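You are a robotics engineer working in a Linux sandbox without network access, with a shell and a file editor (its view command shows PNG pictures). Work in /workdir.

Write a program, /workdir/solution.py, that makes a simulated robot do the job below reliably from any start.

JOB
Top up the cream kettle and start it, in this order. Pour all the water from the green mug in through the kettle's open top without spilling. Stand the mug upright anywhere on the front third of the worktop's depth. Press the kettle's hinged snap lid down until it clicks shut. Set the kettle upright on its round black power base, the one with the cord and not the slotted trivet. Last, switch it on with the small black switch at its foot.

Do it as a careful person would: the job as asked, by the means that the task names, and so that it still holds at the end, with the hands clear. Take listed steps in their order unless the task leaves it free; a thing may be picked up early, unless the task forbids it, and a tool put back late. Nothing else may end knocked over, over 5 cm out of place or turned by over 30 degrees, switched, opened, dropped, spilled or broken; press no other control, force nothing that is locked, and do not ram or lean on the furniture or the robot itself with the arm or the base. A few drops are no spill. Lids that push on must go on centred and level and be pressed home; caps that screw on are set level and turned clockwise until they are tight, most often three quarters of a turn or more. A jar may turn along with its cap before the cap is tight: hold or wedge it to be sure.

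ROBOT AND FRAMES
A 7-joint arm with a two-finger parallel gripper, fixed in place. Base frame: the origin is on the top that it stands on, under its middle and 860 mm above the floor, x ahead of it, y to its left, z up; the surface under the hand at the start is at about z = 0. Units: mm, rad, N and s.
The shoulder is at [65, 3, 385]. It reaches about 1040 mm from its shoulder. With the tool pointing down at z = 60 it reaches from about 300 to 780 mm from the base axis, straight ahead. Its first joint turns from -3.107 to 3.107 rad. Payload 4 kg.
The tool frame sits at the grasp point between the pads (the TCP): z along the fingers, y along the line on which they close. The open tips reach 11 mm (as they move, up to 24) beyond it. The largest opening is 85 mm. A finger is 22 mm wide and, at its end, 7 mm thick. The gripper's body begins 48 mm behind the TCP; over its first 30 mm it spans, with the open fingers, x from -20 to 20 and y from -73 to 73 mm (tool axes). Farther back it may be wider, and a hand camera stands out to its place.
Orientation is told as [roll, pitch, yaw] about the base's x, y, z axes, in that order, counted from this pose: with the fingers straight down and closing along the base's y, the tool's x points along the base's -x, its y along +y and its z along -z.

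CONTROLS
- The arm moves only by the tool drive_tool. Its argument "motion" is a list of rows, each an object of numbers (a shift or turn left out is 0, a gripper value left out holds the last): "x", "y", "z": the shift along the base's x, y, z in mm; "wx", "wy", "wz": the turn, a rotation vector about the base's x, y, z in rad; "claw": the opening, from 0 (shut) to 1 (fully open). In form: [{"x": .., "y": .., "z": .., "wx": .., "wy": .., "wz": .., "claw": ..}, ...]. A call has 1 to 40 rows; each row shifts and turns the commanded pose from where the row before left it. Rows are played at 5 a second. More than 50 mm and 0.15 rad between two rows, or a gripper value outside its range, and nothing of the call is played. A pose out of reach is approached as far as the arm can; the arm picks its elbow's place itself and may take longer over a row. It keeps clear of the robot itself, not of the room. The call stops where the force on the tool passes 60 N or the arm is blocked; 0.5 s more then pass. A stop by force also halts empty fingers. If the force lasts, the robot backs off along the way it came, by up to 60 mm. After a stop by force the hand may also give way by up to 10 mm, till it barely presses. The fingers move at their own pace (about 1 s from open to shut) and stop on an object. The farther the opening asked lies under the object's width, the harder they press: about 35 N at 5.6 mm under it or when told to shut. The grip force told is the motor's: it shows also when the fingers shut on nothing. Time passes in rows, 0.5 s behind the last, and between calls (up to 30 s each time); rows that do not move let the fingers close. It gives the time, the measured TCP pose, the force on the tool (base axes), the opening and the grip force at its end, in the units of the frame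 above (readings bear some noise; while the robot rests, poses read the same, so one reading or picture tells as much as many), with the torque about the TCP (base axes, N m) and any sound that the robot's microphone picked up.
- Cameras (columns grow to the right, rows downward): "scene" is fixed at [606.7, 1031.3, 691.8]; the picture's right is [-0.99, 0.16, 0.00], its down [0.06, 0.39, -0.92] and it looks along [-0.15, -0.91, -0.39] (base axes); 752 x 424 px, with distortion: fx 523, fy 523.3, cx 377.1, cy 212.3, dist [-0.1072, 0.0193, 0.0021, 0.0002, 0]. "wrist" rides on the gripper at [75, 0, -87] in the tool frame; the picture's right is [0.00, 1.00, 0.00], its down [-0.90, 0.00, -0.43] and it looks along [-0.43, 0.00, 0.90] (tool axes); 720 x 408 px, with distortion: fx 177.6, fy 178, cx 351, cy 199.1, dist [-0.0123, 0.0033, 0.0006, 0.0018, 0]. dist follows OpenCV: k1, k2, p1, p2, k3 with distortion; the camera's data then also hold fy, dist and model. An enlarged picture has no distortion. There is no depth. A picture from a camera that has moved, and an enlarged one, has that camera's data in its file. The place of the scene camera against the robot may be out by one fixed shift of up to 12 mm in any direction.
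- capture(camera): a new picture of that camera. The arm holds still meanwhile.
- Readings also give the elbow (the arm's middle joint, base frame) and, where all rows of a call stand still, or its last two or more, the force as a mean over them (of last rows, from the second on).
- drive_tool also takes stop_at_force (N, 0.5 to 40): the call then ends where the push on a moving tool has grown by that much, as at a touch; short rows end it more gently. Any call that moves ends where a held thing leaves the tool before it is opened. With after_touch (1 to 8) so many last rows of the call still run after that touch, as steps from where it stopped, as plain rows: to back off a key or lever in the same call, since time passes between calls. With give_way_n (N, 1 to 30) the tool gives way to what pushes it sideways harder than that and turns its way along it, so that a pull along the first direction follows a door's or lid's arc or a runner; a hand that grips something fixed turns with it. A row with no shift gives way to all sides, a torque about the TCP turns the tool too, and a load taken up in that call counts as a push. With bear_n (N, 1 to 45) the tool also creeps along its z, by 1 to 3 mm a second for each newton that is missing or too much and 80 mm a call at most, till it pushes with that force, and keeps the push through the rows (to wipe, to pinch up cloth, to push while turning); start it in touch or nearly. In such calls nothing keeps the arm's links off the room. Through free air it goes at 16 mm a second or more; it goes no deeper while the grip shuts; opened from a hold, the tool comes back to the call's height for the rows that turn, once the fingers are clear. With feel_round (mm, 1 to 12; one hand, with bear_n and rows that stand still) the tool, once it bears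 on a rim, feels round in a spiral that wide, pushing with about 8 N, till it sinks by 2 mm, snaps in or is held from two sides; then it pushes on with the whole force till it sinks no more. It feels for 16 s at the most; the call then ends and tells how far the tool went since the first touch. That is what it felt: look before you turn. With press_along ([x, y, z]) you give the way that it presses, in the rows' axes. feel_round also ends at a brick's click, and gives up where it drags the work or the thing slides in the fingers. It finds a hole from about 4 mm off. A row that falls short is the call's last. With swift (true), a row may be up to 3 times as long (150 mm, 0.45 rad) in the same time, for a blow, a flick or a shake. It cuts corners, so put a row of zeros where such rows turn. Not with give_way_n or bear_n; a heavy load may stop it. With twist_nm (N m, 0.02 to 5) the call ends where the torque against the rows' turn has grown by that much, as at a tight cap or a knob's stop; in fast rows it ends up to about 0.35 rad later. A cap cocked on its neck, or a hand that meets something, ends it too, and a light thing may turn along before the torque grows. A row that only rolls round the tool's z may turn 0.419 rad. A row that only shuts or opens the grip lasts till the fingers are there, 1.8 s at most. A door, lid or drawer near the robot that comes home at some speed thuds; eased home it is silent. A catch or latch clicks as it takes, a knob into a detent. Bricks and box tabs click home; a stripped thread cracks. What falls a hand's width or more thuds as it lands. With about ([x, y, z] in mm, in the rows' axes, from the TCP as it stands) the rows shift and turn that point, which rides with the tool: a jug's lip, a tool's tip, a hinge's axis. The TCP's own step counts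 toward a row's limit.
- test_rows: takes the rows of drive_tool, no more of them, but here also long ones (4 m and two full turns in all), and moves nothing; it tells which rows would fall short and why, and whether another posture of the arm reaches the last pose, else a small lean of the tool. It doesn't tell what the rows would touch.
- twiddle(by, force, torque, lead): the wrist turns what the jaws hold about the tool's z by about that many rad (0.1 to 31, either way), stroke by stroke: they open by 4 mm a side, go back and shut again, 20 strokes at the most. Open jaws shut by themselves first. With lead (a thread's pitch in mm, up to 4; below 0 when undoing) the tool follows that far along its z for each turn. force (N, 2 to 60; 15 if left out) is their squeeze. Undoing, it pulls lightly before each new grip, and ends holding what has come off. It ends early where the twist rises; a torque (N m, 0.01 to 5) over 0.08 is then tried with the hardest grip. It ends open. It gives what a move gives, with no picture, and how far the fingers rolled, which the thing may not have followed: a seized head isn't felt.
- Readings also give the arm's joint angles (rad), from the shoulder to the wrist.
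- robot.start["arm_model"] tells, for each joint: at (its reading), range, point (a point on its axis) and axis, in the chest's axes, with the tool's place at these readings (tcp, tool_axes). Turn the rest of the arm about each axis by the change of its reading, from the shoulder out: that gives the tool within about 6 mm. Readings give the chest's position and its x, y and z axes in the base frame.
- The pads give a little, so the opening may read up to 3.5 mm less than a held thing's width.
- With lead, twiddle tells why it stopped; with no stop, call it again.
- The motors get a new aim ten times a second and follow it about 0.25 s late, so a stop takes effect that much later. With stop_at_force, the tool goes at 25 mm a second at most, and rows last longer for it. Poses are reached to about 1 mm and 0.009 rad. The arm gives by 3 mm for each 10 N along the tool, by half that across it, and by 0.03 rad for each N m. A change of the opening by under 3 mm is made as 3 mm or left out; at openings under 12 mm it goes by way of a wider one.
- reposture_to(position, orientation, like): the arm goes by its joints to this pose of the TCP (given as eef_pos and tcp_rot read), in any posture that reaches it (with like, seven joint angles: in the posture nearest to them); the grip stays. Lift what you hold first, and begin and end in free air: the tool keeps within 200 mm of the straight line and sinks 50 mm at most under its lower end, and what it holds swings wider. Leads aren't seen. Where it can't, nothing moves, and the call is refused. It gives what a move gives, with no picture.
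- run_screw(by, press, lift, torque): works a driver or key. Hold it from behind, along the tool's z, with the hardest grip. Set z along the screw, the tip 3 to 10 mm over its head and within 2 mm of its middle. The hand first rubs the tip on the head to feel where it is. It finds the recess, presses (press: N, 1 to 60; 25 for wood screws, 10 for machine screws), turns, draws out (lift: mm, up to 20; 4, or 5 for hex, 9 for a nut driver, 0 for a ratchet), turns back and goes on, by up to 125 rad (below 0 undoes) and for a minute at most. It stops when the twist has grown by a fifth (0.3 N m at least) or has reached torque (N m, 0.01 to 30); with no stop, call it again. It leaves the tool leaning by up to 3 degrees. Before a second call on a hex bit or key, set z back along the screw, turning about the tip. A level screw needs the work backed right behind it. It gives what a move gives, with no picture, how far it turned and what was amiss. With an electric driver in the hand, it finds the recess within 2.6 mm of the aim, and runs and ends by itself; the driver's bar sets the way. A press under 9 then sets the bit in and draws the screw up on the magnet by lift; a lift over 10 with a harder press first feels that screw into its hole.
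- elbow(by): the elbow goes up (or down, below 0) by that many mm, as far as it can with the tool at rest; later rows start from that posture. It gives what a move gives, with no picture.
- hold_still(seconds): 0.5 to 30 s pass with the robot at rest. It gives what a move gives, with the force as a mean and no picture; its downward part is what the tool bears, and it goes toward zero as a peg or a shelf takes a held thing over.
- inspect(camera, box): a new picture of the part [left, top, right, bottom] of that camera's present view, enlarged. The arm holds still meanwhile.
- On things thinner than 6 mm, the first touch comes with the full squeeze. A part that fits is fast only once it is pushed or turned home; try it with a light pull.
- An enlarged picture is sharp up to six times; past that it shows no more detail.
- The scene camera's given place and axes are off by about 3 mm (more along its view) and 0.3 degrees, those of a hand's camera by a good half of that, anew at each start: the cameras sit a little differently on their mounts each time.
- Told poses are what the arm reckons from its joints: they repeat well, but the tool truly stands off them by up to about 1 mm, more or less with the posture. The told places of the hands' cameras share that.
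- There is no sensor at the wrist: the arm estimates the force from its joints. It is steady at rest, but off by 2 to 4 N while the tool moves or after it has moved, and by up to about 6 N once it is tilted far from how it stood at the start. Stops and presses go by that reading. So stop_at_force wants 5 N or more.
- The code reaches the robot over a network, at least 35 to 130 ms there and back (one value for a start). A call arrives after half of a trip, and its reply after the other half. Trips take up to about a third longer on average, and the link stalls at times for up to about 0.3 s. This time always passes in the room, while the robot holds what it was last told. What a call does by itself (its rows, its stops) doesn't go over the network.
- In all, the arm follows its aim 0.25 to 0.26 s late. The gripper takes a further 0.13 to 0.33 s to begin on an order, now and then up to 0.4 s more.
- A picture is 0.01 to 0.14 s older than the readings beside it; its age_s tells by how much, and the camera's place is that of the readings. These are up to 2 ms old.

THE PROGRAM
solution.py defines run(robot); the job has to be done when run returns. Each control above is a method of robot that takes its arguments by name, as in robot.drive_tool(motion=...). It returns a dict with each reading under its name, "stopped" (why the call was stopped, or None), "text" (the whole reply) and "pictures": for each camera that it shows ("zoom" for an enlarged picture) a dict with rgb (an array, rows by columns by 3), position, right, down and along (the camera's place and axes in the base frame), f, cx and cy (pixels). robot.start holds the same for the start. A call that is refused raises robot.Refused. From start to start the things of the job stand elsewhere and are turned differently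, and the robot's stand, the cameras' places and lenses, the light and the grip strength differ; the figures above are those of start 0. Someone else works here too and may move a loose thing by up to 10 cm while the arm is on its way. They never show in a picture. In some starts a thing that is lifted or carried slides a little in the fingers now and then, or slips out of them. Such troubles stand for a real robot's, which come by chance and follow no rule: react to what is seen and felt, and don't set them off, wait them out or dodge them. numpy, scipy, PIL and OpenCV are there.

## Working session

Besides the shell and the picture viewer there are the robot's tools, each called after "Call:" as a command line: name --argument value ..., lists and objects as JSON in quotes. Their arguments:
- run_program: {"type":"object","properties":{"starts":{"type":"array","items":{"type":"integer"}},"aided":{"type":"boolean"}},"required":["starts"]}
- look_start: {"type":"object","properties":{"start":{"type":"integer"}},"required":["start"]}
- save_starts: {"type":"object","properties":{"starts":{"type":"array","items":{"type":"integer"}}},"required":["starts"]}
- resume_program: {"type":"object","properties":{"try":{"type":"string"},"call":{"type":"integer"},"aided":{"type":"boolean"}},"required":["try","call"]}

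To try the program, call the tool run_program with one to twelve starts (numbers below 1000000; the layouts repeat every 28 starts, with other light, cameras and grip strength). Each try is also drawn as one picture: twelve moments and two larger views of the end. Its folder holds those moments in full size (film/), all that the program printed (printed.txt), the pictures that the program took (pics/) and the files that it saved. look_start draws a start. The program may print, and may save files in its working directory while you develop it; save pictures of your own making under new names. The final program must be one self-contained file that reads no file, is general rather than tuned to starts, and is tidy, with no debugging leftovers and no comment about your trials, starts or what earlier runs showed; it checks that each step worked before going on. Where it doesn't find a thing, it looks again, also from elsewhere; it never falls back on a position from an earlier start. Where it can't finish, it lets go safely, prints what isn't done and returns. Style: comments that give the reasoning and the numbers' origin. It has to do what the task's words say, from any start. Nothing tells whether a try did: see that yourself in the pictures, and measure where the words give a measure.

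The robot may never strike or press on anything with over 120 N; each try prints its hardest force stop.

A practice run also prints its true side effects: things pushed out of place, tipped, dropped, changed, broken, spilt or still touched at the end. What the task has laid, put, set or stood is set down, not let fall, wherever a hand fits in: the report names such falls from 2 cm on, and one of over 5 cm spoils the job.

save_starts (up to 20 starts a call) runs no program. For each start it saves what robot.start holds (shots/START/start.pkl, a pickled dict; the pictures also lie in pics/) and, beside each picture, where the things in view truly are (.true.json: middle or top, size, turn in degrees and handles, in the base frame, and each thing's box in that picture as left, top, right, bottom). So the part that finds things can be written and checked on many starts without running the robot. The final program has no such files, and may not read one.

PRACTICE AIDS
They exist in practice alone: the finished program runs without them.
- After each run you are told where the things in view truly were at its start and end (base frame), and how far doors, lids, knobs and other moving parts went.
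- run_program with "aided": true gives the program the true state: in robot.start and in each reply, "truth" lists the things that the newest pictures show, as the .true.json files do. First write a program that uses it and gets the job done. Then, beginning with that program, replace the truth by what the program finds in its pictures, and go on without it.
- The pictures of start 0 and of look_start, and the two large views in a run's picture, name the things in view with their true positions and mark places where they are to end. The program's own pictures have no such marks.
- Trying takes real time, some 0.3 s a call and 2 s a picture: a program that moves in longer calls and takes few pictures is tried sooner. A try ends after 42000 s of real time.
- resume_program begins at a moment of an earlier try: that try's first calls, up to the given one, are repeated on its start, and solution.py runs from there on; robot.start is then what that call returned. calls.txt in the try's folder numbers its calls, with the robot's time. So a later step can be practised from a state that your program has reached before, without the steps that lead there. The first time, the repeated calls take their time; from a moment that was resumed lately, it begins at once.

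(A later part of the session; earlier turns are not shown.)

```bash
cd /workdir; mkdir -p dev view; cat > dev/summ.py <<'E'
import json,pickle,numpy as np
for s in range(28):
    d=pickle.load(open(f'shots/{s}/start.pkl','rb'))
    T={}
    for c in ('wrist','scene'):
        for t in json.load(open(f'shots/{s}/pics/000_{c}.true.json'))['things']: T[t['name']]=t
    print('---',s,d['eef_pos'],d['tcp_rot'],d['joint angles'],d['pictures']['scene']['position'],d['pictures']['scene']['f'],d['pictures']['wrist']['f'], d['arm_model']['point'][0])
    for n,t in T.items():
        print('   ',n,{k:v for k,v in t.items() if k not in('name','box','moves','tilt')})
E
python3 dev/summ.py
python3 - <<'E'
import cv2,numpy as np
for c in('scene','wrist'):
  for k in range(4):
    ims=[]
    for s in range(k*8,min(28,k*8+8)):
        im=cv2.imread(f'/workdir/shots/{s}/pics/000_{c}.png'); cv2.putText(im,str(s),(10,30),0,1,(0,255,255),2); ims.append(im)
    rows=[np.hstack(ims[i:i+2]) for i in range(0,len(ims),2)]
    cv2.imwrite(f'/workdir/view/m_{c}{k}.png',np.vstack(rows))
E
```

```text
--- 0 [370.5, 66.3, 540.4] [0.0, 0.0, -0.002] [2.082, -0.436, 1.248, 1.442, 0.428, 1.824, 2.388] [ 606.7 1031.3  691.8] 523.0 177.6 [60.0, 0.0, -128.3]
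    mug {'centre': [357.0, 17.0, 48.0], 'size': [116.0, 78.0, 95.0], 'yaw': 138.0, 'foot_top_z': [0.0, 95.0], 'handles': [[317.0, 53.0, 56.0]]}
    kettle {'centre': [621.0, -1.0, 98.0], 'size': [219.0, 156.0, 196.0], 'yaw': 155.0, 'foot_top_z': [0.0, 196.0], 'handles': [[536.0, 39.0, 113.0]]}
    worktop {'top': [114.0, -32.0, 0.0], 'size': [1551.0, 250.0], 'yaw': 180.0}
    kettle lid {'centre': [601.0, 8.0, 256.0], 'handles': [[582.0, 17.0, 276.0]], 'axis': [-0.43, -0.9, 0.0], 'pivot': [593.0, 12.0, 199.0], 'now': 81.9, 'shut_open': [0.0, 82.0]}
    kettle base {'top': [767.0, -496.0, 17.0], 'size': [20.0, 20.0], 'yaw': 180.0}
    kettle switch {'centre': [640.0, 97.0, 22.0], 'handles': [[640.0, 102.0, 26.0]], 'axis': [-1.0, -0.08, 0.0], 'pivot': [643.0, 58.0, 22.0], 'now': -0.0, 'shut_open': [0.0, 14.0]}
--- 1 [375.5, 28.1, 496.7] [0.0, -0.002, -0.004] [1.915, -0.447, 1.253, 1.592, 0.428, 1.688, 2.499] [-135.2  868.1  792. ] 523.0 177.6 [60.0, 0.0, -128.3]
    mug {'centre': [323.0, 38.0, 48.0], 'size': [116.0, 78.0, 95.0], 'yaw': 21.0, 'foot_top_z': [0.0, 95.0], 'handles': [[373.0, 58.0, 56.0]]}
    kettle {'centre': [499.0, 3.0, 98.0], 'size': [219.0, 156.0, 196.0], 'yaw': 83.0, 'foot_top_z': [0.0, 196.0], 'handles': [[511.0, 96.0, 113.0]]}
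    kettle lid {'centre': [501.0, 25.0, 256.0], 'handles': [[505.0, 45.0, 276.0]], 'axis': [-0.99, 0.13, 0.0], 'pivot': [503.0, 33.0, 199.0], 'now': 81.9, 'shut_open': [0.0, 82.0]}
    kettle base {'top': [717.0, -496.0, 17.0], 'size': [20.0, 20.0], 'yaw': 180.0}
    kettle switch {'centre': [598.0, 14.0, 22.0], 'handles': [[603.0, 16.0, 26.0]], 'axis': [-0.38, 0.92, 0.0], 'pivot': [562.0, -1.0, 22.0], 'now': -0.0, 'shut_open': [0.0, 14.0]}
--- 2 [368.1, -78.4, 552.0] [0.0, 0.0, 0.0] [-0.021, 0.014, 0.237, 1.379, -0.003, 1.751, -2.883] [759.1 937.8 741.8] 523.0 177.6 [60.0, 0.0, -128.3]
    mug {'centre': [399.0, -77.0, 48.0], 'size': [116.0, 78.0, 95.0], 'yaw': 98.0, 'foot_top_z': [0.0, 95.0], 'handles': [[392.0, -24.0, 56.0]]}
    kettle {'centre': [631.0, -6.0, 98.0], 'size': [219.0, 156.0, 196.0], 'yaw': 131.0, 'foot_top_z': [0.0, 196.0], 'handles': [[570.0, 65.0, 113.0]]}
    worktop {'top': [114.0, -32.0, 0.0], 'size': [1551.0, 250.0], 'yaw': 180.0}
    kettle lid {'centre': [617.0, 10.0, 256.0], 'handles': [[603.0, 27.0, 276.0]], 'axis': [-0.75, -0.66, 0.0], 'pivot': [612.0, 17.0, 199.0], 'now': 81.9, 'shut_open': [0.0, 82.0]}
    kettle base {'top': [694.0, -500.0, 17.0], 'size': [20.0, 20.0], 'yaw': 113.0}
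    kettle switch {'centre': [688.0, 76.0, 22.0], 'handles': [[690.0, 81.0, 26.0]], 'axis': [-0.95, 0.33, 0.0], 'pivot': [676.0, 39.0, 22.0], 'now': -0.0, 'shut_open': [0.0, 14.0]}
--- 3 [453.0, 15.1, 477.5] [0.0, -0.002, -0.002] [-0.82, 0.539, -1.484, 1.391, 0.541, 1.679, 2.557] [462.4 652.3 582.7] 460.3 177.6 [60.0, 0.0, -128.3]
    mug {'centre': [308.0, -72.0, 48.0], 'size': [116.0, 78.0, 95.0], 'yaw': -132.0, 'foot_top_z': [0.0, 95.0], 'handles': [[272.0, -112.0, 56.0]]}
    kettle {'centre': [699.0, -8.0, 98.0], 'size': [219.0, 156.0, 196.0], 'yaw': -176.0, 'foot_top_z': [0.0, 196.0], 'handles': [[605.0, -14.0, 113.0]]}
    kettle lid {'centre': [677.0, -10.0, 256.0], 'handles': [[656.0, -11.0, 276.0]], 'axis': [0.06, -1.0, 0.0], 'pivot': [669.0, -10.0, 199.0], 'now': 81.9, 'shut_open': [0.0, 82.0]}
    kettle base {'top': [667.0, -496.0, 17.0], 'size': [20.0, 20.0], 'yaw': 180.0}
    kettle switch {'centre': [668.0, 86.0, 22.0], 'handles': [[666.0, 91.0, 26.0]], 'axis': [-0.83, -0.55, 0.0], 'pivot': [690.0, 54.0, 22.0], 'now': -0.0, 'shut_open': [0.0, 14.0]}
--- 4 [447.6, -104.9, 474.0] [0.0, 0.0, 0.0] [0.258, 0.23, 0.693, 1.421, -0.147, 1.543, -2.716] [ 485.9   63.8 1152.4] 523.0 177.6 [60.0, 0.0, -128.3]
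    mug {'centre': [320.0, -89.0, 48.0], 'size': [116.0, 78.0, 95.0], 'yaw': 179.0, 'foot_top_z': [0.0, 95.0], 'handles': [[267.0, -88.0, 56.0]]}
    kettle {'centre': [557.0, 2.0, 98.0], 'size': [219.0, 156.0, 196.0], 'yaw': 5.0, 'foot_top_z': [0.0, 196.0], 'handles': [[651.0, 10.0, 113.0]]}
    kettle lid {'centre': [579.0, 5.0, 256.0], 'handles': [[600.0, 6.0, 276.0]], 'axis': [-0.08, 1.0, 0.0], 'pivot': [587.0, 5.0, 199.0], 'now': 81.9, 'shut_open': [0.0, 82.0]}
    kettle base {'top': [717.0, -496.0, 17.0], 'size': [20.0, 20.0], 'yaw': -180.0}
    kettle switch {'centre': [589.0, -92.0, 22.0], 'handles': [[592.0, -96.0, 26.0]], 'axis': [0.83, 0.56, 0.0], 'pivot': [567.0, -60.0, 22.0], 'now': -0.0, 'shut_open': [0.0, 14.0]}
    aubergine {'centre': [499.0, -235.0, 63.0], 'size': [208.0, 81.0, 82.0], 'yaw': 172.0, 'foot_top_z': [22.0, 104.0]}
--- 5 [310.6, 212.3, 561.6] [0.0, 0.0, -0.003] [0.75, 0.049, 0.054, 1.309, -0.003, 1.784, 2.443] [ 678.9 -429.  1188.7] 331.9 177.6 [60.0, 0.0, -128.3]
    mug {'centre': [314.0, -32.0, 48.0], 'size': [116.0, 78.0, 95.0], 'yaw': 164.0, 'foot_top_z': [0.0, 95.0], 'handles': [[262.0, -18.0, 56.0]]}
    kettle {'centre': [571.0, -25.0, 98.0], 'size': [219.0, 156.0, 196.0], 'yaw': 83.0, 'foot_top_z': [0.0, 196.0], 'handles': [[583.0, 68.0, 113.0]]}
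    kettle lid {'centre': [573.0, -3.0, 256.0], 'handles': [[577.0, 17.0, 276.0]], 'axis': [-0.99, 0.13, 0.0], 'pivot': [575.0, 5.0, 199.0], 'now': 81.9, 'shut_open': [0.0, 82.0]}
    kettle base {'top': [717.0, -496.0, 17.0], 'size': [20.0, 20.0], 'yaw': 180.0}
    kettle switch {'centre': [670.0, -14.0, 22.0], 'handles': [[675.0, -12.0, 26.0]], 'axis': [-0.38, 0.92, 0.0], 'pivot': [634.0, -29.0, 22.0], 'now': -0.0, 'shut_open': [0.0, 14.0]}
--- 6 [375.9, 266.0, 472.9] [0.002, -0.003, -0.004] [0.661, 0.236, -0.049, 1.372, 0.012, 1.531, 2.429] [264.4 831.7 419.6] 523.0 177.6 [60.0, 0.0, -128.3]
    mug {'centre': [370.0, 28.0, 48.0], 'size': [116.0, 78.0, 95.0], 'yaw': -172.0, 'foot_top_z': [0.0, 95.0], 'handles': [[317.0, 20.0, 56.0]]}
    kettle {'centre': [669.0, -26.0, 98.0], 'size': [219.0, 156.0, 196.0], 'yaw': -161.0, 'foot_top_z': [0.0, 196.0], 'handles': [[581.0, -57.0, 113.0]]}
    worktop {'top': [114.0, -32.0, 0.0], 'size': [1551.0, 250.0], 'yaw': 180.0}
    kettle lid {'centre': [649.0, -33.0, 256.0], 'handles': [[629.0, -40.0, 276.0]], 'axis': [0.33, -0.94, 0.0], 'pivot': [641.0, -36.0, 199.0], 'now': 81.9, 'shut_open': [0.0, 82.0]}
    kettle base {'top': [784.0, -538.0, 17.0], 'size': [20.0, 20.0], 'yaw': 102.0}
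    kettle switch {'centre': [615.0, 57.0, 22.0], 'handles': [[611.0, 61.0, 26.0]], 'axis': [-0.65, -0.76, 0.0], 'pivot': [644.0, 32.0, 22.0], 'now': -0.0, 'shut_open': [0.0, 14.0]}
--- 7 [140.0, 349.1, 524.7] [0.002, 0.0, 0.0] [1.405, 0.105, 0.073, 1.367, -0.009, 1.669, 1.81] [ 714.1  238.8 1154.4] 339.5 177.6 [60.0, 0.0, -128.3]
    mug {'centre': [314.0, 203.0, 48.0], 'size': [116.0, 78.0, 95.0], 'yaw': -106.0, 'foot_top_z': [0.0, 95.0], 'handles': [[299.0, 151.0, 56.0]]}
    kettle {'centre': [468.0, 484.0, 98.0], 'size': [219.0, 156.0, 196.0], 'yaw': 136.0, 'foot_top_z': [0.0, 196.0], 'handles': [[400.0, 549.0, 113.0]]}
    kettle lid {'centre': [452.0, 499.0, 256.0], 'handles': [[437.0, 514.0, 276.0]], 'axis': [-0.69, -0.72, 0.0], 'pivot': [446.0, 505.0, 199.0], 'now': 81.9, 'shut_open': [0.0, 82.0]}
    kettle base {'top': [858.0, 156.0, 17.0], 'size': [20.0, 20.0], 'yaw': -135.0}
    kettle switch {'centre': [517.0, 571.0, 22.0], 'handles': [[518.0, 576.0, 26.0]], 'axis': [-0.97, 0.24, 0.0], 'pivot': [508.0, 533.0, 22.0], 'now': -0.0, 'shut_open': [0.0, 14.0]}
--- 8 [422.3, 208.2, 536.0] [0.0, 0.002, 0.0] [0.227, 0.293, -0.443, 1.124, 0.126, 1.752, 2.512] [511.2 759.8 508.4] 469.4 177.6 [60.0, 0.0, -128.3]
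    mug {'centre': [363.0, -58.0, 48.0], 'size': [116.0, 78.0, 95.0], 'yaw': 169.0, 'foot_top_z': [0.0, 95.0], 'handles': [[311.0, -48.0, 56.0]]}
    kettle {'centre': [793.0, 15.0, 98.0], 'size': [219.0, 156.0, 196.0], 'yaw': 162.0, 'foot_top_z': [0.0, 196.0], 'handles': [[704.0, 45.0, 113.0]]}
    worktop {'top': [114.0, -32.0, 0.0], 'size': [1551.0, 250.0], 'yaw': 180.0}
    kettle lid {'centre': [772.0, 22.0, 256.0], 'handles': [[752.0, 29.0, 276.0]], 'axis': [-0.31, -0.95, 0.0], 'pivot': [765.0, 25.0, 199.0], 'now': 81.9, 'shut_open': [0.0, 82.0]}
    kettle base {'top': [767.0, -496.0, 17.0], 'size': [20.0, 20.0], 'yaw': 180.0}
    kettle switch {'centre': [800.0, 115.0, 22.0], 'handles': [[799.0, 120.0, 26.0]], 'axis': [-0.98, -0.2, 0.0], 'pivot': [808.0, 76.0, 22.0], 'now': -0.0, 'shut_open': [0.0, 14.0]}
--- 9 [370.9, 63.7, 563.7] [0.0, 0.0, -0.002] [2.082, -0.4, 1.278, 1.356, 0.403, 1.881, 2.442] [-46.5 560.6 616.4] 473.5 177.6 [60.0, 0.0, -128.3]
    mug {'centre': [338.0, -34.0, 48.0], 'size': [116.0, 78.0, 95.0], 'yaw': -164.0, 'foot_top_z': [0.0, 95.0], 'handles': [[286.0, -49.0, 56.0]]}
    kettle {'centre': [551.0, -18.0, 98.0], 'size': [219.0, 156.0, 196.0], 'yaw': -105.0, 'foot_top_z': [0.0, 196.0], 'handles': [[527.0, -108.0, 113.0]]}
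    worktop {'top': [114.0, -32.0, 0.0], 'size': [1551.0, 250.0], 'yaw': 180.0}
    kettle lid {'centre': [546.0, -39.0, 256.0], 'handles': [[540.0, -59.0, 276.0]], 'axis': [0.97, -0.26, 0.0], 'pivot': [543.0, -47.0, 199.0], 'now': 81.9, 'shut_open': [0.0, 82.0]}
    kettle base {'top': [767.0, -496.0, 17.0], 'size': [20.0, 20.0], 'yaw': 180.0}
    kettle switch {'centre': [451.0, -16.0, 22.0], 'handles': [[447.0, -17.0, 26.0]], 'axis': [0.26, -0.97, 0.0], 'pivot': [489.0, -6.0, 22.0], 'now': -0.0, 'shut_open': [0.0, 14.0]}
--- 10 [455.3, -61.8, 488.3] [0.0, 0.0, -0.002] [0.305, 0.218, 0.609, 1.379, -0.124, 1.583, -2.852] [ 219.2  249.2 1159.8] 447.1 177.6 [60.0, 0.0, -128.3]
    mug {'centre': [284.0, 215.0, 48.0], 'size': [116.0, 78.0, 95.0], 'yaw': -175.0, 'foot_top_z': [0.0, 95.0], 'handles': [[231.0, 211.0, 56.0]]}
    kettle {'centre': [418.0, 401.0, 98.0], 'size': [219.0, 156.0, 196.0], 'yaw': 20.0, 'foot_top_z': [0.0, 196.0], 'handles': [[505.0, 433.0, 113.0]]}
    kettle lid {'centre': [438.0, 409.0, 256.0], 'handles': [[458.0, 415.0, 276.0]], 'axis': [-0.35, 0.94, 0.0], 'pivot': [446.0, 411.0, 199.0], 'now': 81.9, 'shut_open': [0.0, 82.0]}
    kettle base {'top': [858.0, 156.0, 17.0], 'size': [20.0, 20.0], 'yaw': -135.0}
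    kettle switch {'centre': [474.0, 318.0, 22.0], 'handles': [[478.0, 315.0, 26.0]], 'axis': [0.64, 0.77, 0.0], 'pivot': [444.0, 343.0, 22.0], 'now': -0.0, 'shut_open': [0.0, 14.0]}
    tumbler {'centre': [679.0, -113.0, 626.0], 'size': [80.0, 78.0, 92.0], 'yaw': -135.0, 'foot_top_z': [580.0, 672.0]}
    onion {'centre': [491.0, -4.0, 61.0], 'size': [74.0, 74.0, 78.0], 'yaw': -135.0, 'foot_top_z': [22.0, 100.0]}
--- 11 [252.7, -278.2, 498.7] [0.002, 0.0, -0.002] [-0.906, 0.056, 0.07, 1.504, -0.005, 1.583, -2.168] [ 56.5 610.5 591.5] 510.3 177.6 [60.0, 0.0, -128.3]
    mug {'centre': [260.0, -560.0, 628.0], 'size': [116.0, 78.0, 95.0], 'yaw': 155.0, 'foot_top_z': [580.0, 675.0], 'handles': [[211.0, -537.0, 636.0]]}
    kettle {'centre': [581.0, 7.0, 98.0], 'size': [219.0, 156.0, 196.0], 'yaw': -111.0, 'foot_top_z': [0.0, 196.0], 'handles': [[546.0, -80.0, 113.0]]}
    kettle lid {'centre': [573.0, -13.0, 256.0], 'handles': [[565.0, -32.0, 276.0]], 'axis': [0.93, -0.37, 0.0], 'pivot': [570.0, -20.0, 199.0], 'now': 81.9, 'shut_open': [0.0, 82.0]}
    kettle base {'top': [717.0, -496.0, 17.0], 'size': [20.0, 20.0], 'yaw': 180.0}
    kettle switch {'centre': [482.0, 20.0, 22.0], 'handles': [[477.0, 20.0, 26.0]], 'axis': [0.15, -0.99, 0.0], 'pivot': [521.0, 26.0, 22.0], 'now': -0.0, 'shut_open': [0.0, 14.0]}
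    tumbler {'centre': [400.0, -560.0, 626.0], 'size': [80.0, 78.0, 92.0], 'yaw': 180.0, 'foot_top_z': [580.0, 672.0]}
--- 12 [288.9, 240.5, 557.9] [0.0, 0.002, 0.0] [0.869, 0.056, 0.07, 1.314, -0.005, 1.773, 2.34] [678.6 782.3 535.1] 448.1 177.6 [60.0, 0.0, -128.3]
    mug {'centre': [297.0, 53.0, 48.0], 'size': [116.0, 78.0, 95.0], 'yaw': -103.0, 'foot_top_z': [0.0, 95.0], 'handles': [[285.0, 1.0, 56.0]]}
    kettle {'centre': [650.0, -21.0, 98.0], 'size': [219.0, 156.0, 196.0], 'yaw': 164.0, 'foot_top_z': [0.0, 196.0], 'handles': [[560.0, 5.0, 113.0]]}
    kettle lid {'centre': [629.0, -16.0, 256.0], 'handles': [[609.0, -9.0, 276.0]], 'axis': [-0.28, -0.96, 0.0], 'pivot': [621.0, -13.0, 199.0], 'now': 81.9, 'shut_open': [0.0, 82.0]}
    kettle base {'top': [717.0, -496.0, 17.0], 'size': [20.0, 20.0], 'yaw': 180.0}
    kettle switch {'centre': [654.0, 78.0, 22.0], 'handles': [[653.0, 83.0, 26.0]], 'axis': [-0.97, -0.23, 0.0], 'pivot': [663.0, 40.0, 22.0], 'now': -0.0, 'shut_open': [0.0, 14.0]}
--- 13 [379.6, 259.4, 472.7] [0.0, 0.0, 0.0] [0.618, 0.237, -0.082, 1.372, 0.019, 1.532, 2.443] [  6.5 514.7 631. ] 523.0 177.6 [60.0, 0.0, -128.3]
    mug {'centre': [404.0, -25.0, 48.0], 'size': [116.0, 78.0, 95.0], 'yaw': 145.0, 'foot_top_z': [0.0, 95.0], 'handles': [[361.0, 6.0, 56.0]]}
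    kettle {'centre': [808.0, -6.0, 98.0], 'size': [219.0, 156.0, 196.0], 'yaw': -36.0, 'foot_top_z': [0.0, 196.0], 'handles': [[884.0, -61.0, 113.0]]}
    worktop {'top': [164.0, -32.0, 0.0], 'size': [1551.0, 250.0], 'yaw': 180.0}
    kettle lid {'centre': [826.0, -18.0, 256.0], 'handles': [[843.0, -31.0, 276.0]], 'axis': [0.59, 0.81, 0.0], 'pivot': [833.0, -24.0, 199.0], 'now': 81.9, 'shut_open': [0.0, 82.0]}
    kettle base {'top': [699.0, -537.0, 17.0], 'size': [20.0, 20.0], 'yaw': 10.0}
    kettle switch {'centre': [771.0, -98.0, 22.0], 'handles': [[770.0, -103.0, 26.0]], 'axis': [0.99, -0.11, 0.0], 'pivot': [775.0, -59.0, 22.0], 'now': -0.0, 'shut_open': [0.0, 14.0]}
--- 14 [369.8, 69.9, 482.2] [0.0, 0.0, -0.002] [2.059, -0.468, 1.258, 1.634, 0.445, 1.653, 2.344] [568.1 665.  499.3] 424.1 177.6 [60.0, 0.0, -128.3]
    mug {'centre': [358.0, 16.0, 48.0], 'size': [116.0, 78.0, 95.0], 'yaw': 100.0, 'foot_top_z': [0.0, 95.0], 'handles': [[348.0, 69.0, 56.0]]}
    kettle {'centre': [720.0, -12.0, 98.0], 'size': [219.0, 156.0, 196.0], 'yaw': 174.0, 'foot_top_z': [0.0, 196.0], 'handles': [[627.0, -3.0, 113.0]]}
    kettle lid {'centre': [698.0, -10.0, 256.0], 'handles': [[677.0, -8.0, 276.0]], 'axis': [-0.1, -0.99, 0.0], 'pivot': [690.0, -9.0, 199.0], 'now': 81.9, 'shut_open': [0.0, 82.0]}
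    kettle base {'top': [717.0, -496.0, 17.0], 'size': [20.0, 20.0], 'yaw': 180.0}
    kettle switch {'centre': [706.0, 86.0, 22.0], 'handles': [[704.0, 91.0, 26.0]], 'axis': [-0.91, -0.41, 0.0], 'pivot': [722.0, 51.0, 22.0], 'now': -0.0, 'shut_open': [0.0, 14.0]}
--- 15 [419.6, 210.0, 485.6] [0.0, 0.0, 0.0] [0.215, 0.276, -0.436, 1.307, 0.115, 1.583, 2.506] [ 161.5   31.  1162.9] 523.0 177.6 [60.0, 0.0, -128.3]
    mug {'centre': [398.0, -1.0, 48.0], 'size': [116.0, 78.0, 95.0], 'yaw': -101.0, 'foot_top_z': [0.0, 95.0], 'handles': [[388.0, -53.0, 56.0]]}
    kettle {'centre': [625.0, -12.0, 98.0], 'size': [219.0, 156.0, 196.0], 'yaw': -7.0, 'foot_top_z': [0.0, 196.0], 'handles': [[718.0, -24.0, 113.0]]}
    worktop {'top': [114.0, -32.0, 0.0], 'size': [1551.0, 250.0], 'yaw': 180.0}
    kettle lid {'centre': [647.0, -14.0, 256.0], 'handles': [[668.0, -17.0, 276.0]], 'axis': [0.12, 0.99, 0.0], 'pivot': [655.0, -16.0, 199.0], 'now': 81.9, 'shut_open': [0.0, 82.0]}
    kettle base {'top': [767.0, -496.0, 17.0], 'size': [20.0, 20.0], 'yaw': 180.0}
    kettle switch {'centre': [637.0, -111.0, 22.0], 'handles': [[639.0, -116.0, 26.0]], 'axis': [0.92, 0.39, 0.0], 'pivot': [622.0, -75.0, 22.0], 'now': -0.0, 'shut_open': [0.0, 14.0]}
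--- 16 [374.4, -32.8, 496.2] [0.0, 0.0, 0.0] [1.868, -0.62, 1.136, 1.592, 0.572, 1.801, 2.471] [ 575.9 -292.2 1188.6] 523.0 177.6 [60.0, 0.0, -128.3]
    mug {'centre': [305.0, 18.0, 48.0], 'size': [116.0, 78.0, 95.0], 'yaw': -47.0, 'foot_top_z': [0.0, 95.0], 'handles': [[342.0, -21.0, 56.0]]}
    kettle {'centre': [573.0, 8.0, 98.0], 'size': [219.0, 156.0, 196.0], 'yaw': -7.0, 'foot_top_z': [0.0, 196.0], 'handles': [[666.0, -3.0, 113.0]]}
    kettle lid {'centre': [595.0, 6.0, 256.0], 'handles': [[616.0, 3.0, 276.0]], 'axis': [0.12, 0.99, 0.0], 'pivot': [603.0, 5.0, 199.0], 'now': 81.9, 'shut_open': [0.0, 82.0]}
    kettle base {'top': [717.0, -496.0, 17.0], 'size': [20.0, 20.0], 'yaw': 180.0}
    kettle switch {'centre': [586.0, -91.0, 22.0], 'handles': [[588.0, -95.0, 26.0]], 'axis': [0.92, 0.39, 0.0], 'pivot': [570.0, -55.0, 22.0], 'now': -0.0, 'shut_open': [0.0, 14.0]}
--- 17 [455.4, -64.5, 492.7] [0.0, 0.0, 0.0] [0.316, 0.222, 0.637, 1.363, -0.131, 1.597, -2.836] [232.4 671.1 464.5] 466.2 177.6 [60.0, 0.0, -128.3]
    mug {'centre': [426.0, 13.0, 48.0], 'size': [116.0, 78.0, 95.0], 'yaw': 118.0, 'foot_top_z': [0.0, 95.0], 'handles': [[400.0, 60.0, 56.0]]}
    kettle {'centre': [732.0, 41.0, 98.0], 'size': [219.0, 156.0, 196.0], 'yaw': -178.0, 'foot_top_z': [0.0, 196.0], 'handles': [[638.0, 38.0, 113.0]]}
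    worktop {'top': [114.0, -32.0, 0.0], 'size': [1551.0, 250.0], 'yaw': -180.0}
    kettle lid {'centre': [710.0, 40.0, 256.0], 'handles': [[689.0, 40.0, 276.0]], 'axis': [0.03, -1.0, 0.0], 'pivot': [702.0, 40.0, 199.0], 'now': 81.9, 'shut_open': [0.0, 82.0]}
    kettle base {'top': [767.0, -496.0, 17.0], 'size': [20.0, 20.0], 'yaw': -180.0}
    kettle switch {'centre': [705.0, 137.0, 22.0], 'handles': [[702.0, 141.0, 26.0]], 'axis': [-0.85, -0.52, 0.0], 'pivot': [725.0, 104.0, 22.0], 'now': -0.0, 'shut_open': [0.0, 14.0]}
--- 18 [244.3, -285.7, 537.2] [0.0, 0.003, 0.0] [-0.62, 0.063, 0.419, 1.379, -0.023, 1.709, -2.107] [-45.6 539.6 579.4] 499.9 177.6 [60.0, 0.0, -128.3]
    mug {'centre': [310.0, -560.0, 628.0], 'size': [116.0, 78.0, 95.0], 'yaw': 155.0, 'foot_top_z': [580.0, 675.0], 'handles': [[261.0, -537.0, 636.0]]}
    kettle {'centre': [687.0, 4.0, 98.0], 'size': [219.0, 156.0, 196.0], 'yaw': -56.0, 'foot_top_z': [0.0, 196.0], 'handles': [[739.0, -74.0, 113.0]]}
    kettle lid {'centre': [700.0, -14.0, 256.0], 'handles': [[711.0, -32.0, 276.0]], 'axis': [0.83, 0.55, 0.0], 'pivot': [704.0, -21.0, 199.0], 'now': 81.9, 'shut_open': [0.0, 82.0]}
    kettle base {'top': [817.0, -482.0, 17.0], 'size': [20.0, 20.0], 'yaw': -158.0}
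    kettle switch {'centre': [620.0, -70.0, 22.0], 'handles': [[618.0, -75.0, 26.0]], 'axis': [0.9, -0.45, 0.0], 'pivot': [638.0, -35.0, 22.0], 'now': -0.0, 'shut_open': [0.0, 14.0]}
    tumbler {'centre': [450.0, -560.0, 626.0], 'size': [80.0, 78.0, 92.0], 'yaw': 180.0, 'foot_top_z': [580.0, 672.0]}
--- 19 [426.5, 171.5, 534.7] [0.002, 0.002, -0.002] [0.08, 0.264, -0.511, 1.173, 0.127, 1.737, 2.585] [ 544.2 1450.4  801.9] 523.0 177.6 [60.0, 0.0, -128.3]
    mug {'centre': [415.0, -69.0, 48.0], 'size': [116.0, 78.0, 95.0], 'yaw': -58.0, 'foot_top_z': [0.0, 95.0], 'handles': [[444.0, -115.0, 56.0]]}
    kettle {'centre': [634.0, 3.0, 98.0], 'size': [219.0, 156.0, 196.0], 'yaw': 141.0, 'foot_top_z': [0.0, 196.0], 'handles': [[561.0, 62.0, 113.0]]}
    worktop {'top': [114.0, -32.0, 0.0], 'size': [1551.0, 250.0], 'yaw': 180.0}
    kettle lid {'centre': [616.0, 16.0, 256.0], 'handles': [[600.0, 30.0, 276.0]], 'axis': [-0.63, -0.78, 0.0], 'pivot': [610.0, 22.0, 199.0], 'now': 81.9, 'shut_open': [0.0, 82.0]}
    kettle base {'top': [767.0, -496.0, 17.0], 'size': [20.0, 20.0], 'yaw': 180.0}
    kettle switch {'centre': [676.0, 93.0, 22.0], 'handles': [[677.0, 98.0, 26.0]], 'axis': [-0.99, 0.16, 0.0], 'pivot': [670.0, 54.0, 22.0], 'now': -0.0, 'shut_open': [0.0, 14.0]}
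--- 20 [402.6, 221.6, 511.5] [0.0, 0.002, 0.0] [0.333, 0.246, -0.33, 1.25, 0.079, 1.658, 2.496] [120.7 751.8 467.7] 495.6 177.6 [60.0, 0.0, -128.3]
    mug {'centre': [322.0, 37.0, 48.0], 'size': [116.0, 78.0, 95.0], 'yaw': -160.0, 'foot_top_z': [0.0, 95.0], 'handles': [[272.0, 19.0, 56.0]]}
    kettle {'centre': [557.0, 2.0, 98.0], 'size': [219.0, 156.0, 196.0], 'yaw': -45.0, 'foot_top_z': [0.0, 196.0], 'handles': [[624.0, -64.0, 113.0]]}
    kettle lid {'centre': [573.0, -13.0, 256.0], 'handles': [[588.0, -28.0, 276.0]], 'axis': [0.7, 0.71, 0.0], 'pivot': [579.0, -19.0, 199.0], 'now': 81.9, 'shut_open': [0.0, 82.0]}
    kettle base {'top': [667.0, -496.0, 17.0], 'size': [20.0, 20.0], 'yaw': 180.0}
    kettle switch {'centre': [507.0, -84.0, 22.0], 'handles': [[506.0, -89.0, 26.0]], 'axis': [0.97, -0.25, 0.0], 'pivot': [517.0, -46.0, 22.0], 'now': -0.0, 'shut_open': [0.0, 14.0]}
--- 21 [217.8, -360.3, 478.2] [0.0, 0.0, -0.002] [-1.105, 0.187, 0.072, 1.417, -0.012, 1.539, -1.969] [632.  381.  513.2] 478.7 177.6 [60.0, 0.0, -128.3]
    mug {'centre': [170.0, -224.0, 48.0], 'size': [116.0, 78.0, 95.0], 'yaw': -98.0, 'foot_top_z': [0.0, 95.0], 'handles': [[163.0, -277.0, 56.0]]}
    kettle {'centre': [391.0, -357.0, 98.0], 'size': [219.0, 156.0, 196.0], 'yaw': 141.0, 'foot_top_z': [0.0, 196.0], 'handles': [[318.0, -299.0, 113.0]]}
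    kettle lid {'centre': [373.0, -344.0, 256.0], 'handles': [[357.0, -330.0, 276.0]], 'axis': [-0.63, -0.78, 0.0], 'pivot': [367.0, -338.0, 199.0], 'now': 81.9, 'shut_open': [0.0, 82.0]}
    kettle base {'top': [121.0, -822.0, 17.0], 'size': [20.0, 20.0], 'yaw': 135.0}
    kettle switch {'centre': [432.0, -267.0, 22.0], 'handles': [[433.0, -262.0, 26.0]], 'axis': [-0.99, 0.15, 0.0], 'pivot': [426.0, -306.0, 22.0], 'now': -0.0, 'shut_open': [0.0, 14.0]}
    aubergine {'centre': [151.0, -484.0, 63.0], 'size': [208.0, 81.0, 82.0], 'yaw': 127.0, 'foot_top_z': [22.0, 104.0]}
--- 22 [341.2, 156.3, 565.1] [0.0, 0.0, -0.002] [0.55, 0.035, 0.049, 1.312, -0.002, 1.794, 2.641] [-593.3 1609.8 1171.9] 523.0 177.6 [60.0, 0.0, -128.3]
    mug {'centre': [308.0, 22.0, 48.0], 'size': [116.0, 78.0, 95.0], 'yaw': -38.0, 'foot_top_z': [0.0, 95.0], 'handles': [[350.0, -11.0, 56.0]]}
    kettle {'centre': [523.0, -4.0, 98.0], 'size': [219.0, 156.0, 196.0], 'yaw': 79.0, 'foot_top_z': [0.0, 196.0], 'handles': [[541.0, 87.0, 113.0]]}
    kettle lid {'centre': [527.0, 17.0, 256.0], 'handles': [[531.0, 38.0, 276.0]], 'axis': [-0.98, 0.19, 0.0], 'pivot': [529.0, 25.0, 199.0], 'now': 81.9, 'shut_open': [0.0, 82.0]}
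    kettle base {'top': [667.0, -496.0, 17.0], 'size': [20.0, 20.0], 'yaw': 180.0}
--- 23 [416.7, 194.0, 527.2] [0.0, -0.003, 0.002] [0.171, 0.257, -0.461, 1.201, 0.115, 1.707, 2.539] [ 23.  708.6 428.5] 502.0 177.6 [60.0, 0.0, -128.3]
    mug {'centre': [358.0, -68.0, 48.0], 'size': [116.0, 78.0, 95.0], 'yaw': -17.0, 'foot_top_z': [0.0, 95.0], 'handles': [[409.0, -84.0, 56.0]]}
    kettle {'centre': [600.0, 4.0, 98.0], 'size': [219.0, 156.0, 196.0], 'yaw': -99.0, 'foot_top_z': [0.0, 196.0], 'handles': [[586.0, -89.0, 113.0]]}
    kettle lid {'centre': [597.0, -18.0, 256.0], 'handles': [[594.0, -39.0, 276.0]], 'axis': [0.99, -0.15, 0.0], 'pivot': [596.0, -26.0, 199.0], 'now': 81.9, 'shut_open': [0.0, 82.0]}
    kettle base {'top': [717.0, -496.0, 17.0], 'size': [20.0, 20.0], 'yaw': 180.0}
    kettle switch {'centre': [501.0, -5.0, 22.0], 'handles': [[496.0, -7.0, 26.0]], 'axis': [0.36, -0.93, 0.0], 'pivot': [538.0, 9.0, 22.0], 'now': -0.0, 'shut_open': [0.0, 14.0]}
--- 24 [371.3, 66.1, 547.1] [0.0, -0.002, -0.003] [2.091, -0.435, 1.25, 1.417, 0.429, 1.843, 2.389] [ 579.2 -190.2 1197.3] 376.3 177.6 [60.0, 0.0, -128.3]
    mug {'centre': [343.0, 12.0, 48.0], 'size': [116.0, 78.0, 95.0], 'yaw': -105.0, 'foot_top_z': [0.0, 95.0], 'handles': [[330.0, -40.0, 56.0]]}
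    kettle {'centre': [578.0, -22.0, 98.0], 'size': [219.0, 156.0, 196.0], 'yaw': -13.0, 'foot_top_z': [0.0, 196.0], 'handles': [[669.0, -42.0, 113.0]]}
    kettle lid {'centre': [599.0, -26.0, 256.0], 'handles': [[619.0, -31.0, 276.0]], 'axis': [0.22, 0.98, 0.0], 'pivot': [607.0, -29.0, 199.0], 'now': 81.9, 'shut_open': [0.0, 82.0]}
    kettle base {'top': [717.0, -496.0, 17.0], 'size': [20.0, 20.0], 'yaw': 180.0}
    kettle switch {'centre': [580.0, -122.0, 22.0], 'handles': [[582.0, -126.0, 26.0]], 'axis': [0.95, 0.3, 0.0], 'pivot': [569.0, -84.0, 22.0], 'now': -0.0, 'shut_open': [0.0, 14.0]}
--- 25 [384.2, -252.5, 505.0] [0.0, 0.0, 0.0] [-0.377, 0.234, 0.394, 1.285, -0.089, 1.639, -2.388] [ 680.  -382.3 1161.6] 367.8 177.6 [60.0, 0.0, -128.3]
    mug {'centre': [310.0, -560.0, 628.0], 'size': [116.0, 78.0, 95.0], 'yaw': 155.0, 'foot_top_z': [580.0, 675.0], 'handles': [[261.0, -537.0, 636.0]]}
    kettle {'centre': [598.0, 16.0, 98.0], 'size': [219.0, 156.0, 196.0], 'yaw': 90.0, 'foot_top_z': [0.0, 196.0], 'handles': [[597.0, 110.0, 113.0]]}
    worktop {'top': [114.0, -32.0, 0.0], 'size': [1551.0, 250.0], 'yaw': -180.0}
    kettle lid {'centre': [597.0, 38.0, 256.0], 'handles': [[598.0, 59.0, 276.0]], 'axis': [-1.0, -0.01, 0.0], 'pivot': [598.0, 47.0, 199.0], 'now': 81.9, 'shut_open': [0.0, 82.0]}
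    kettle base {'top': [767.0, -496.0, 17.0], 'size': [20.0, 20.0], 'yaw': -180.0}
    kettle switch {'centre': [694.0, 41.0, 22.0], 'handles': [[699.0, 44.0, 26.0]], 'axis': [-0.5, 0.86, 0.0], 'pivot': [660.0, 21.0, 22.0], 'now': -0.0, 'shut_open': [0.0, 14.0]}
    tumbler {'centre': [450.0, -560.0, 626.0], 'size': [80.0, 78.0, 92.0], 'yaw': 180.0, 'foot_top_z': [580.0, 672.0]}
--- 26 [371.3, 61.8, 481.3] [0.0, 0.0, -0.002] [2.039, -0.476, 1.253, 1.637, 0.452, 1.655, 2.358] [ 349.4 -222.1 1189.2] 370.1 177.6 [60.0, 0.0, -128.3]
    mug {'centre': [376.0, -53.0, 48.0], 'size': [116.0, 78.0, 95.0], 'yaw': 99.0, 'foot_top_z': [0.0, 95.0], 'handles': [[368.0, 0.0, 56.0]]}
    kettle {'centre': [794.0, 6.0, 98.0], 'size': [219.0, 156.0, 196.0], 'yaw': -9.0, 'foot_top_z': [0.0, 196.0], 'handles': [[886.0, -10.0, 113.0]]}
    worktop {'top': [114.0, -32.0, 0.0], 'size': [1551.0, 250.0], 'yaw': 180.0}
    kettle lid {'centre': [816.0, 3.0, 256.0], 'handles': [[836.0, -1.0, 276.0]], 'axis': [0.16, 0.99, 0.0], 'pivot': [824.0, 1.0, 199.0], 'now': 81.9, 'shut_open': [0.0, 82.0]}
    kettle base {'top': [767.0, -496.0, 17.0], 'size': [20.0, 20.0], 'yaw': 180.0}
    kettle switch {'centre': [802.0, -94.0, 22.0], 'handles': [[804.0, -98.0, 26.0]], 'axis': [0.94, 0.35, 0.0], 'pivot': [788.0, -57.0, 22.0], 'now': -0.0, 'shut_open': [0.0, 14.0]}
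--- 27 [362.8, 101.1, 509.6] [0.002, 0.0, -0.002] [2.171, -0.449, 1.258, 1.543, 0.429, 1.73, 2.267] [-62.7 557.3 552.6] 481.8 177.6 [60.0, 0.0, -128.3]
    mug {'centre': [381.0, 36.0, 48.0], 'size': [116.0, 78.0, 95.0], 'yaw': 21.0, 'foot_top_z': [0.0, 95.0], 'handles': [[431.0, 56.0, 56.0]]}
    kettle {'centre': [572.0, 15.0, 98.0], 'size': [219.0, 156.0, 196.0], 'yaw': -98.0, 'foot_top_z': [0.0, 196.0], 'handles': [[559.0, -78.0, 113.0]]}
    kettle lid {'centre': [570.0, -7.0, 256.0], 'handles': [[566.0, -28.0, 276.0]], 'axis': [0.99, -0.15, 0.0], 'pivot': [568.0, -15.0, 199.0], 'now': 81.9, 'shut_open': [0.0, 82.0]}
    kettle base {'top': [717.0, -496.0, 17.0], 'size': [20.0, 20.0], 'yaw': 180.0}
    kettle switch {'centre': [473.0, 5.0, 22.0], 'handles': [[469.0, 3.0, 26.0]], 'axis': [0.37, -0.93, 0.0], 'pivot': [510.0, 19.0, 22.0], 'now': -0.0, 'shut_open': [0.0, 14.0]}
```

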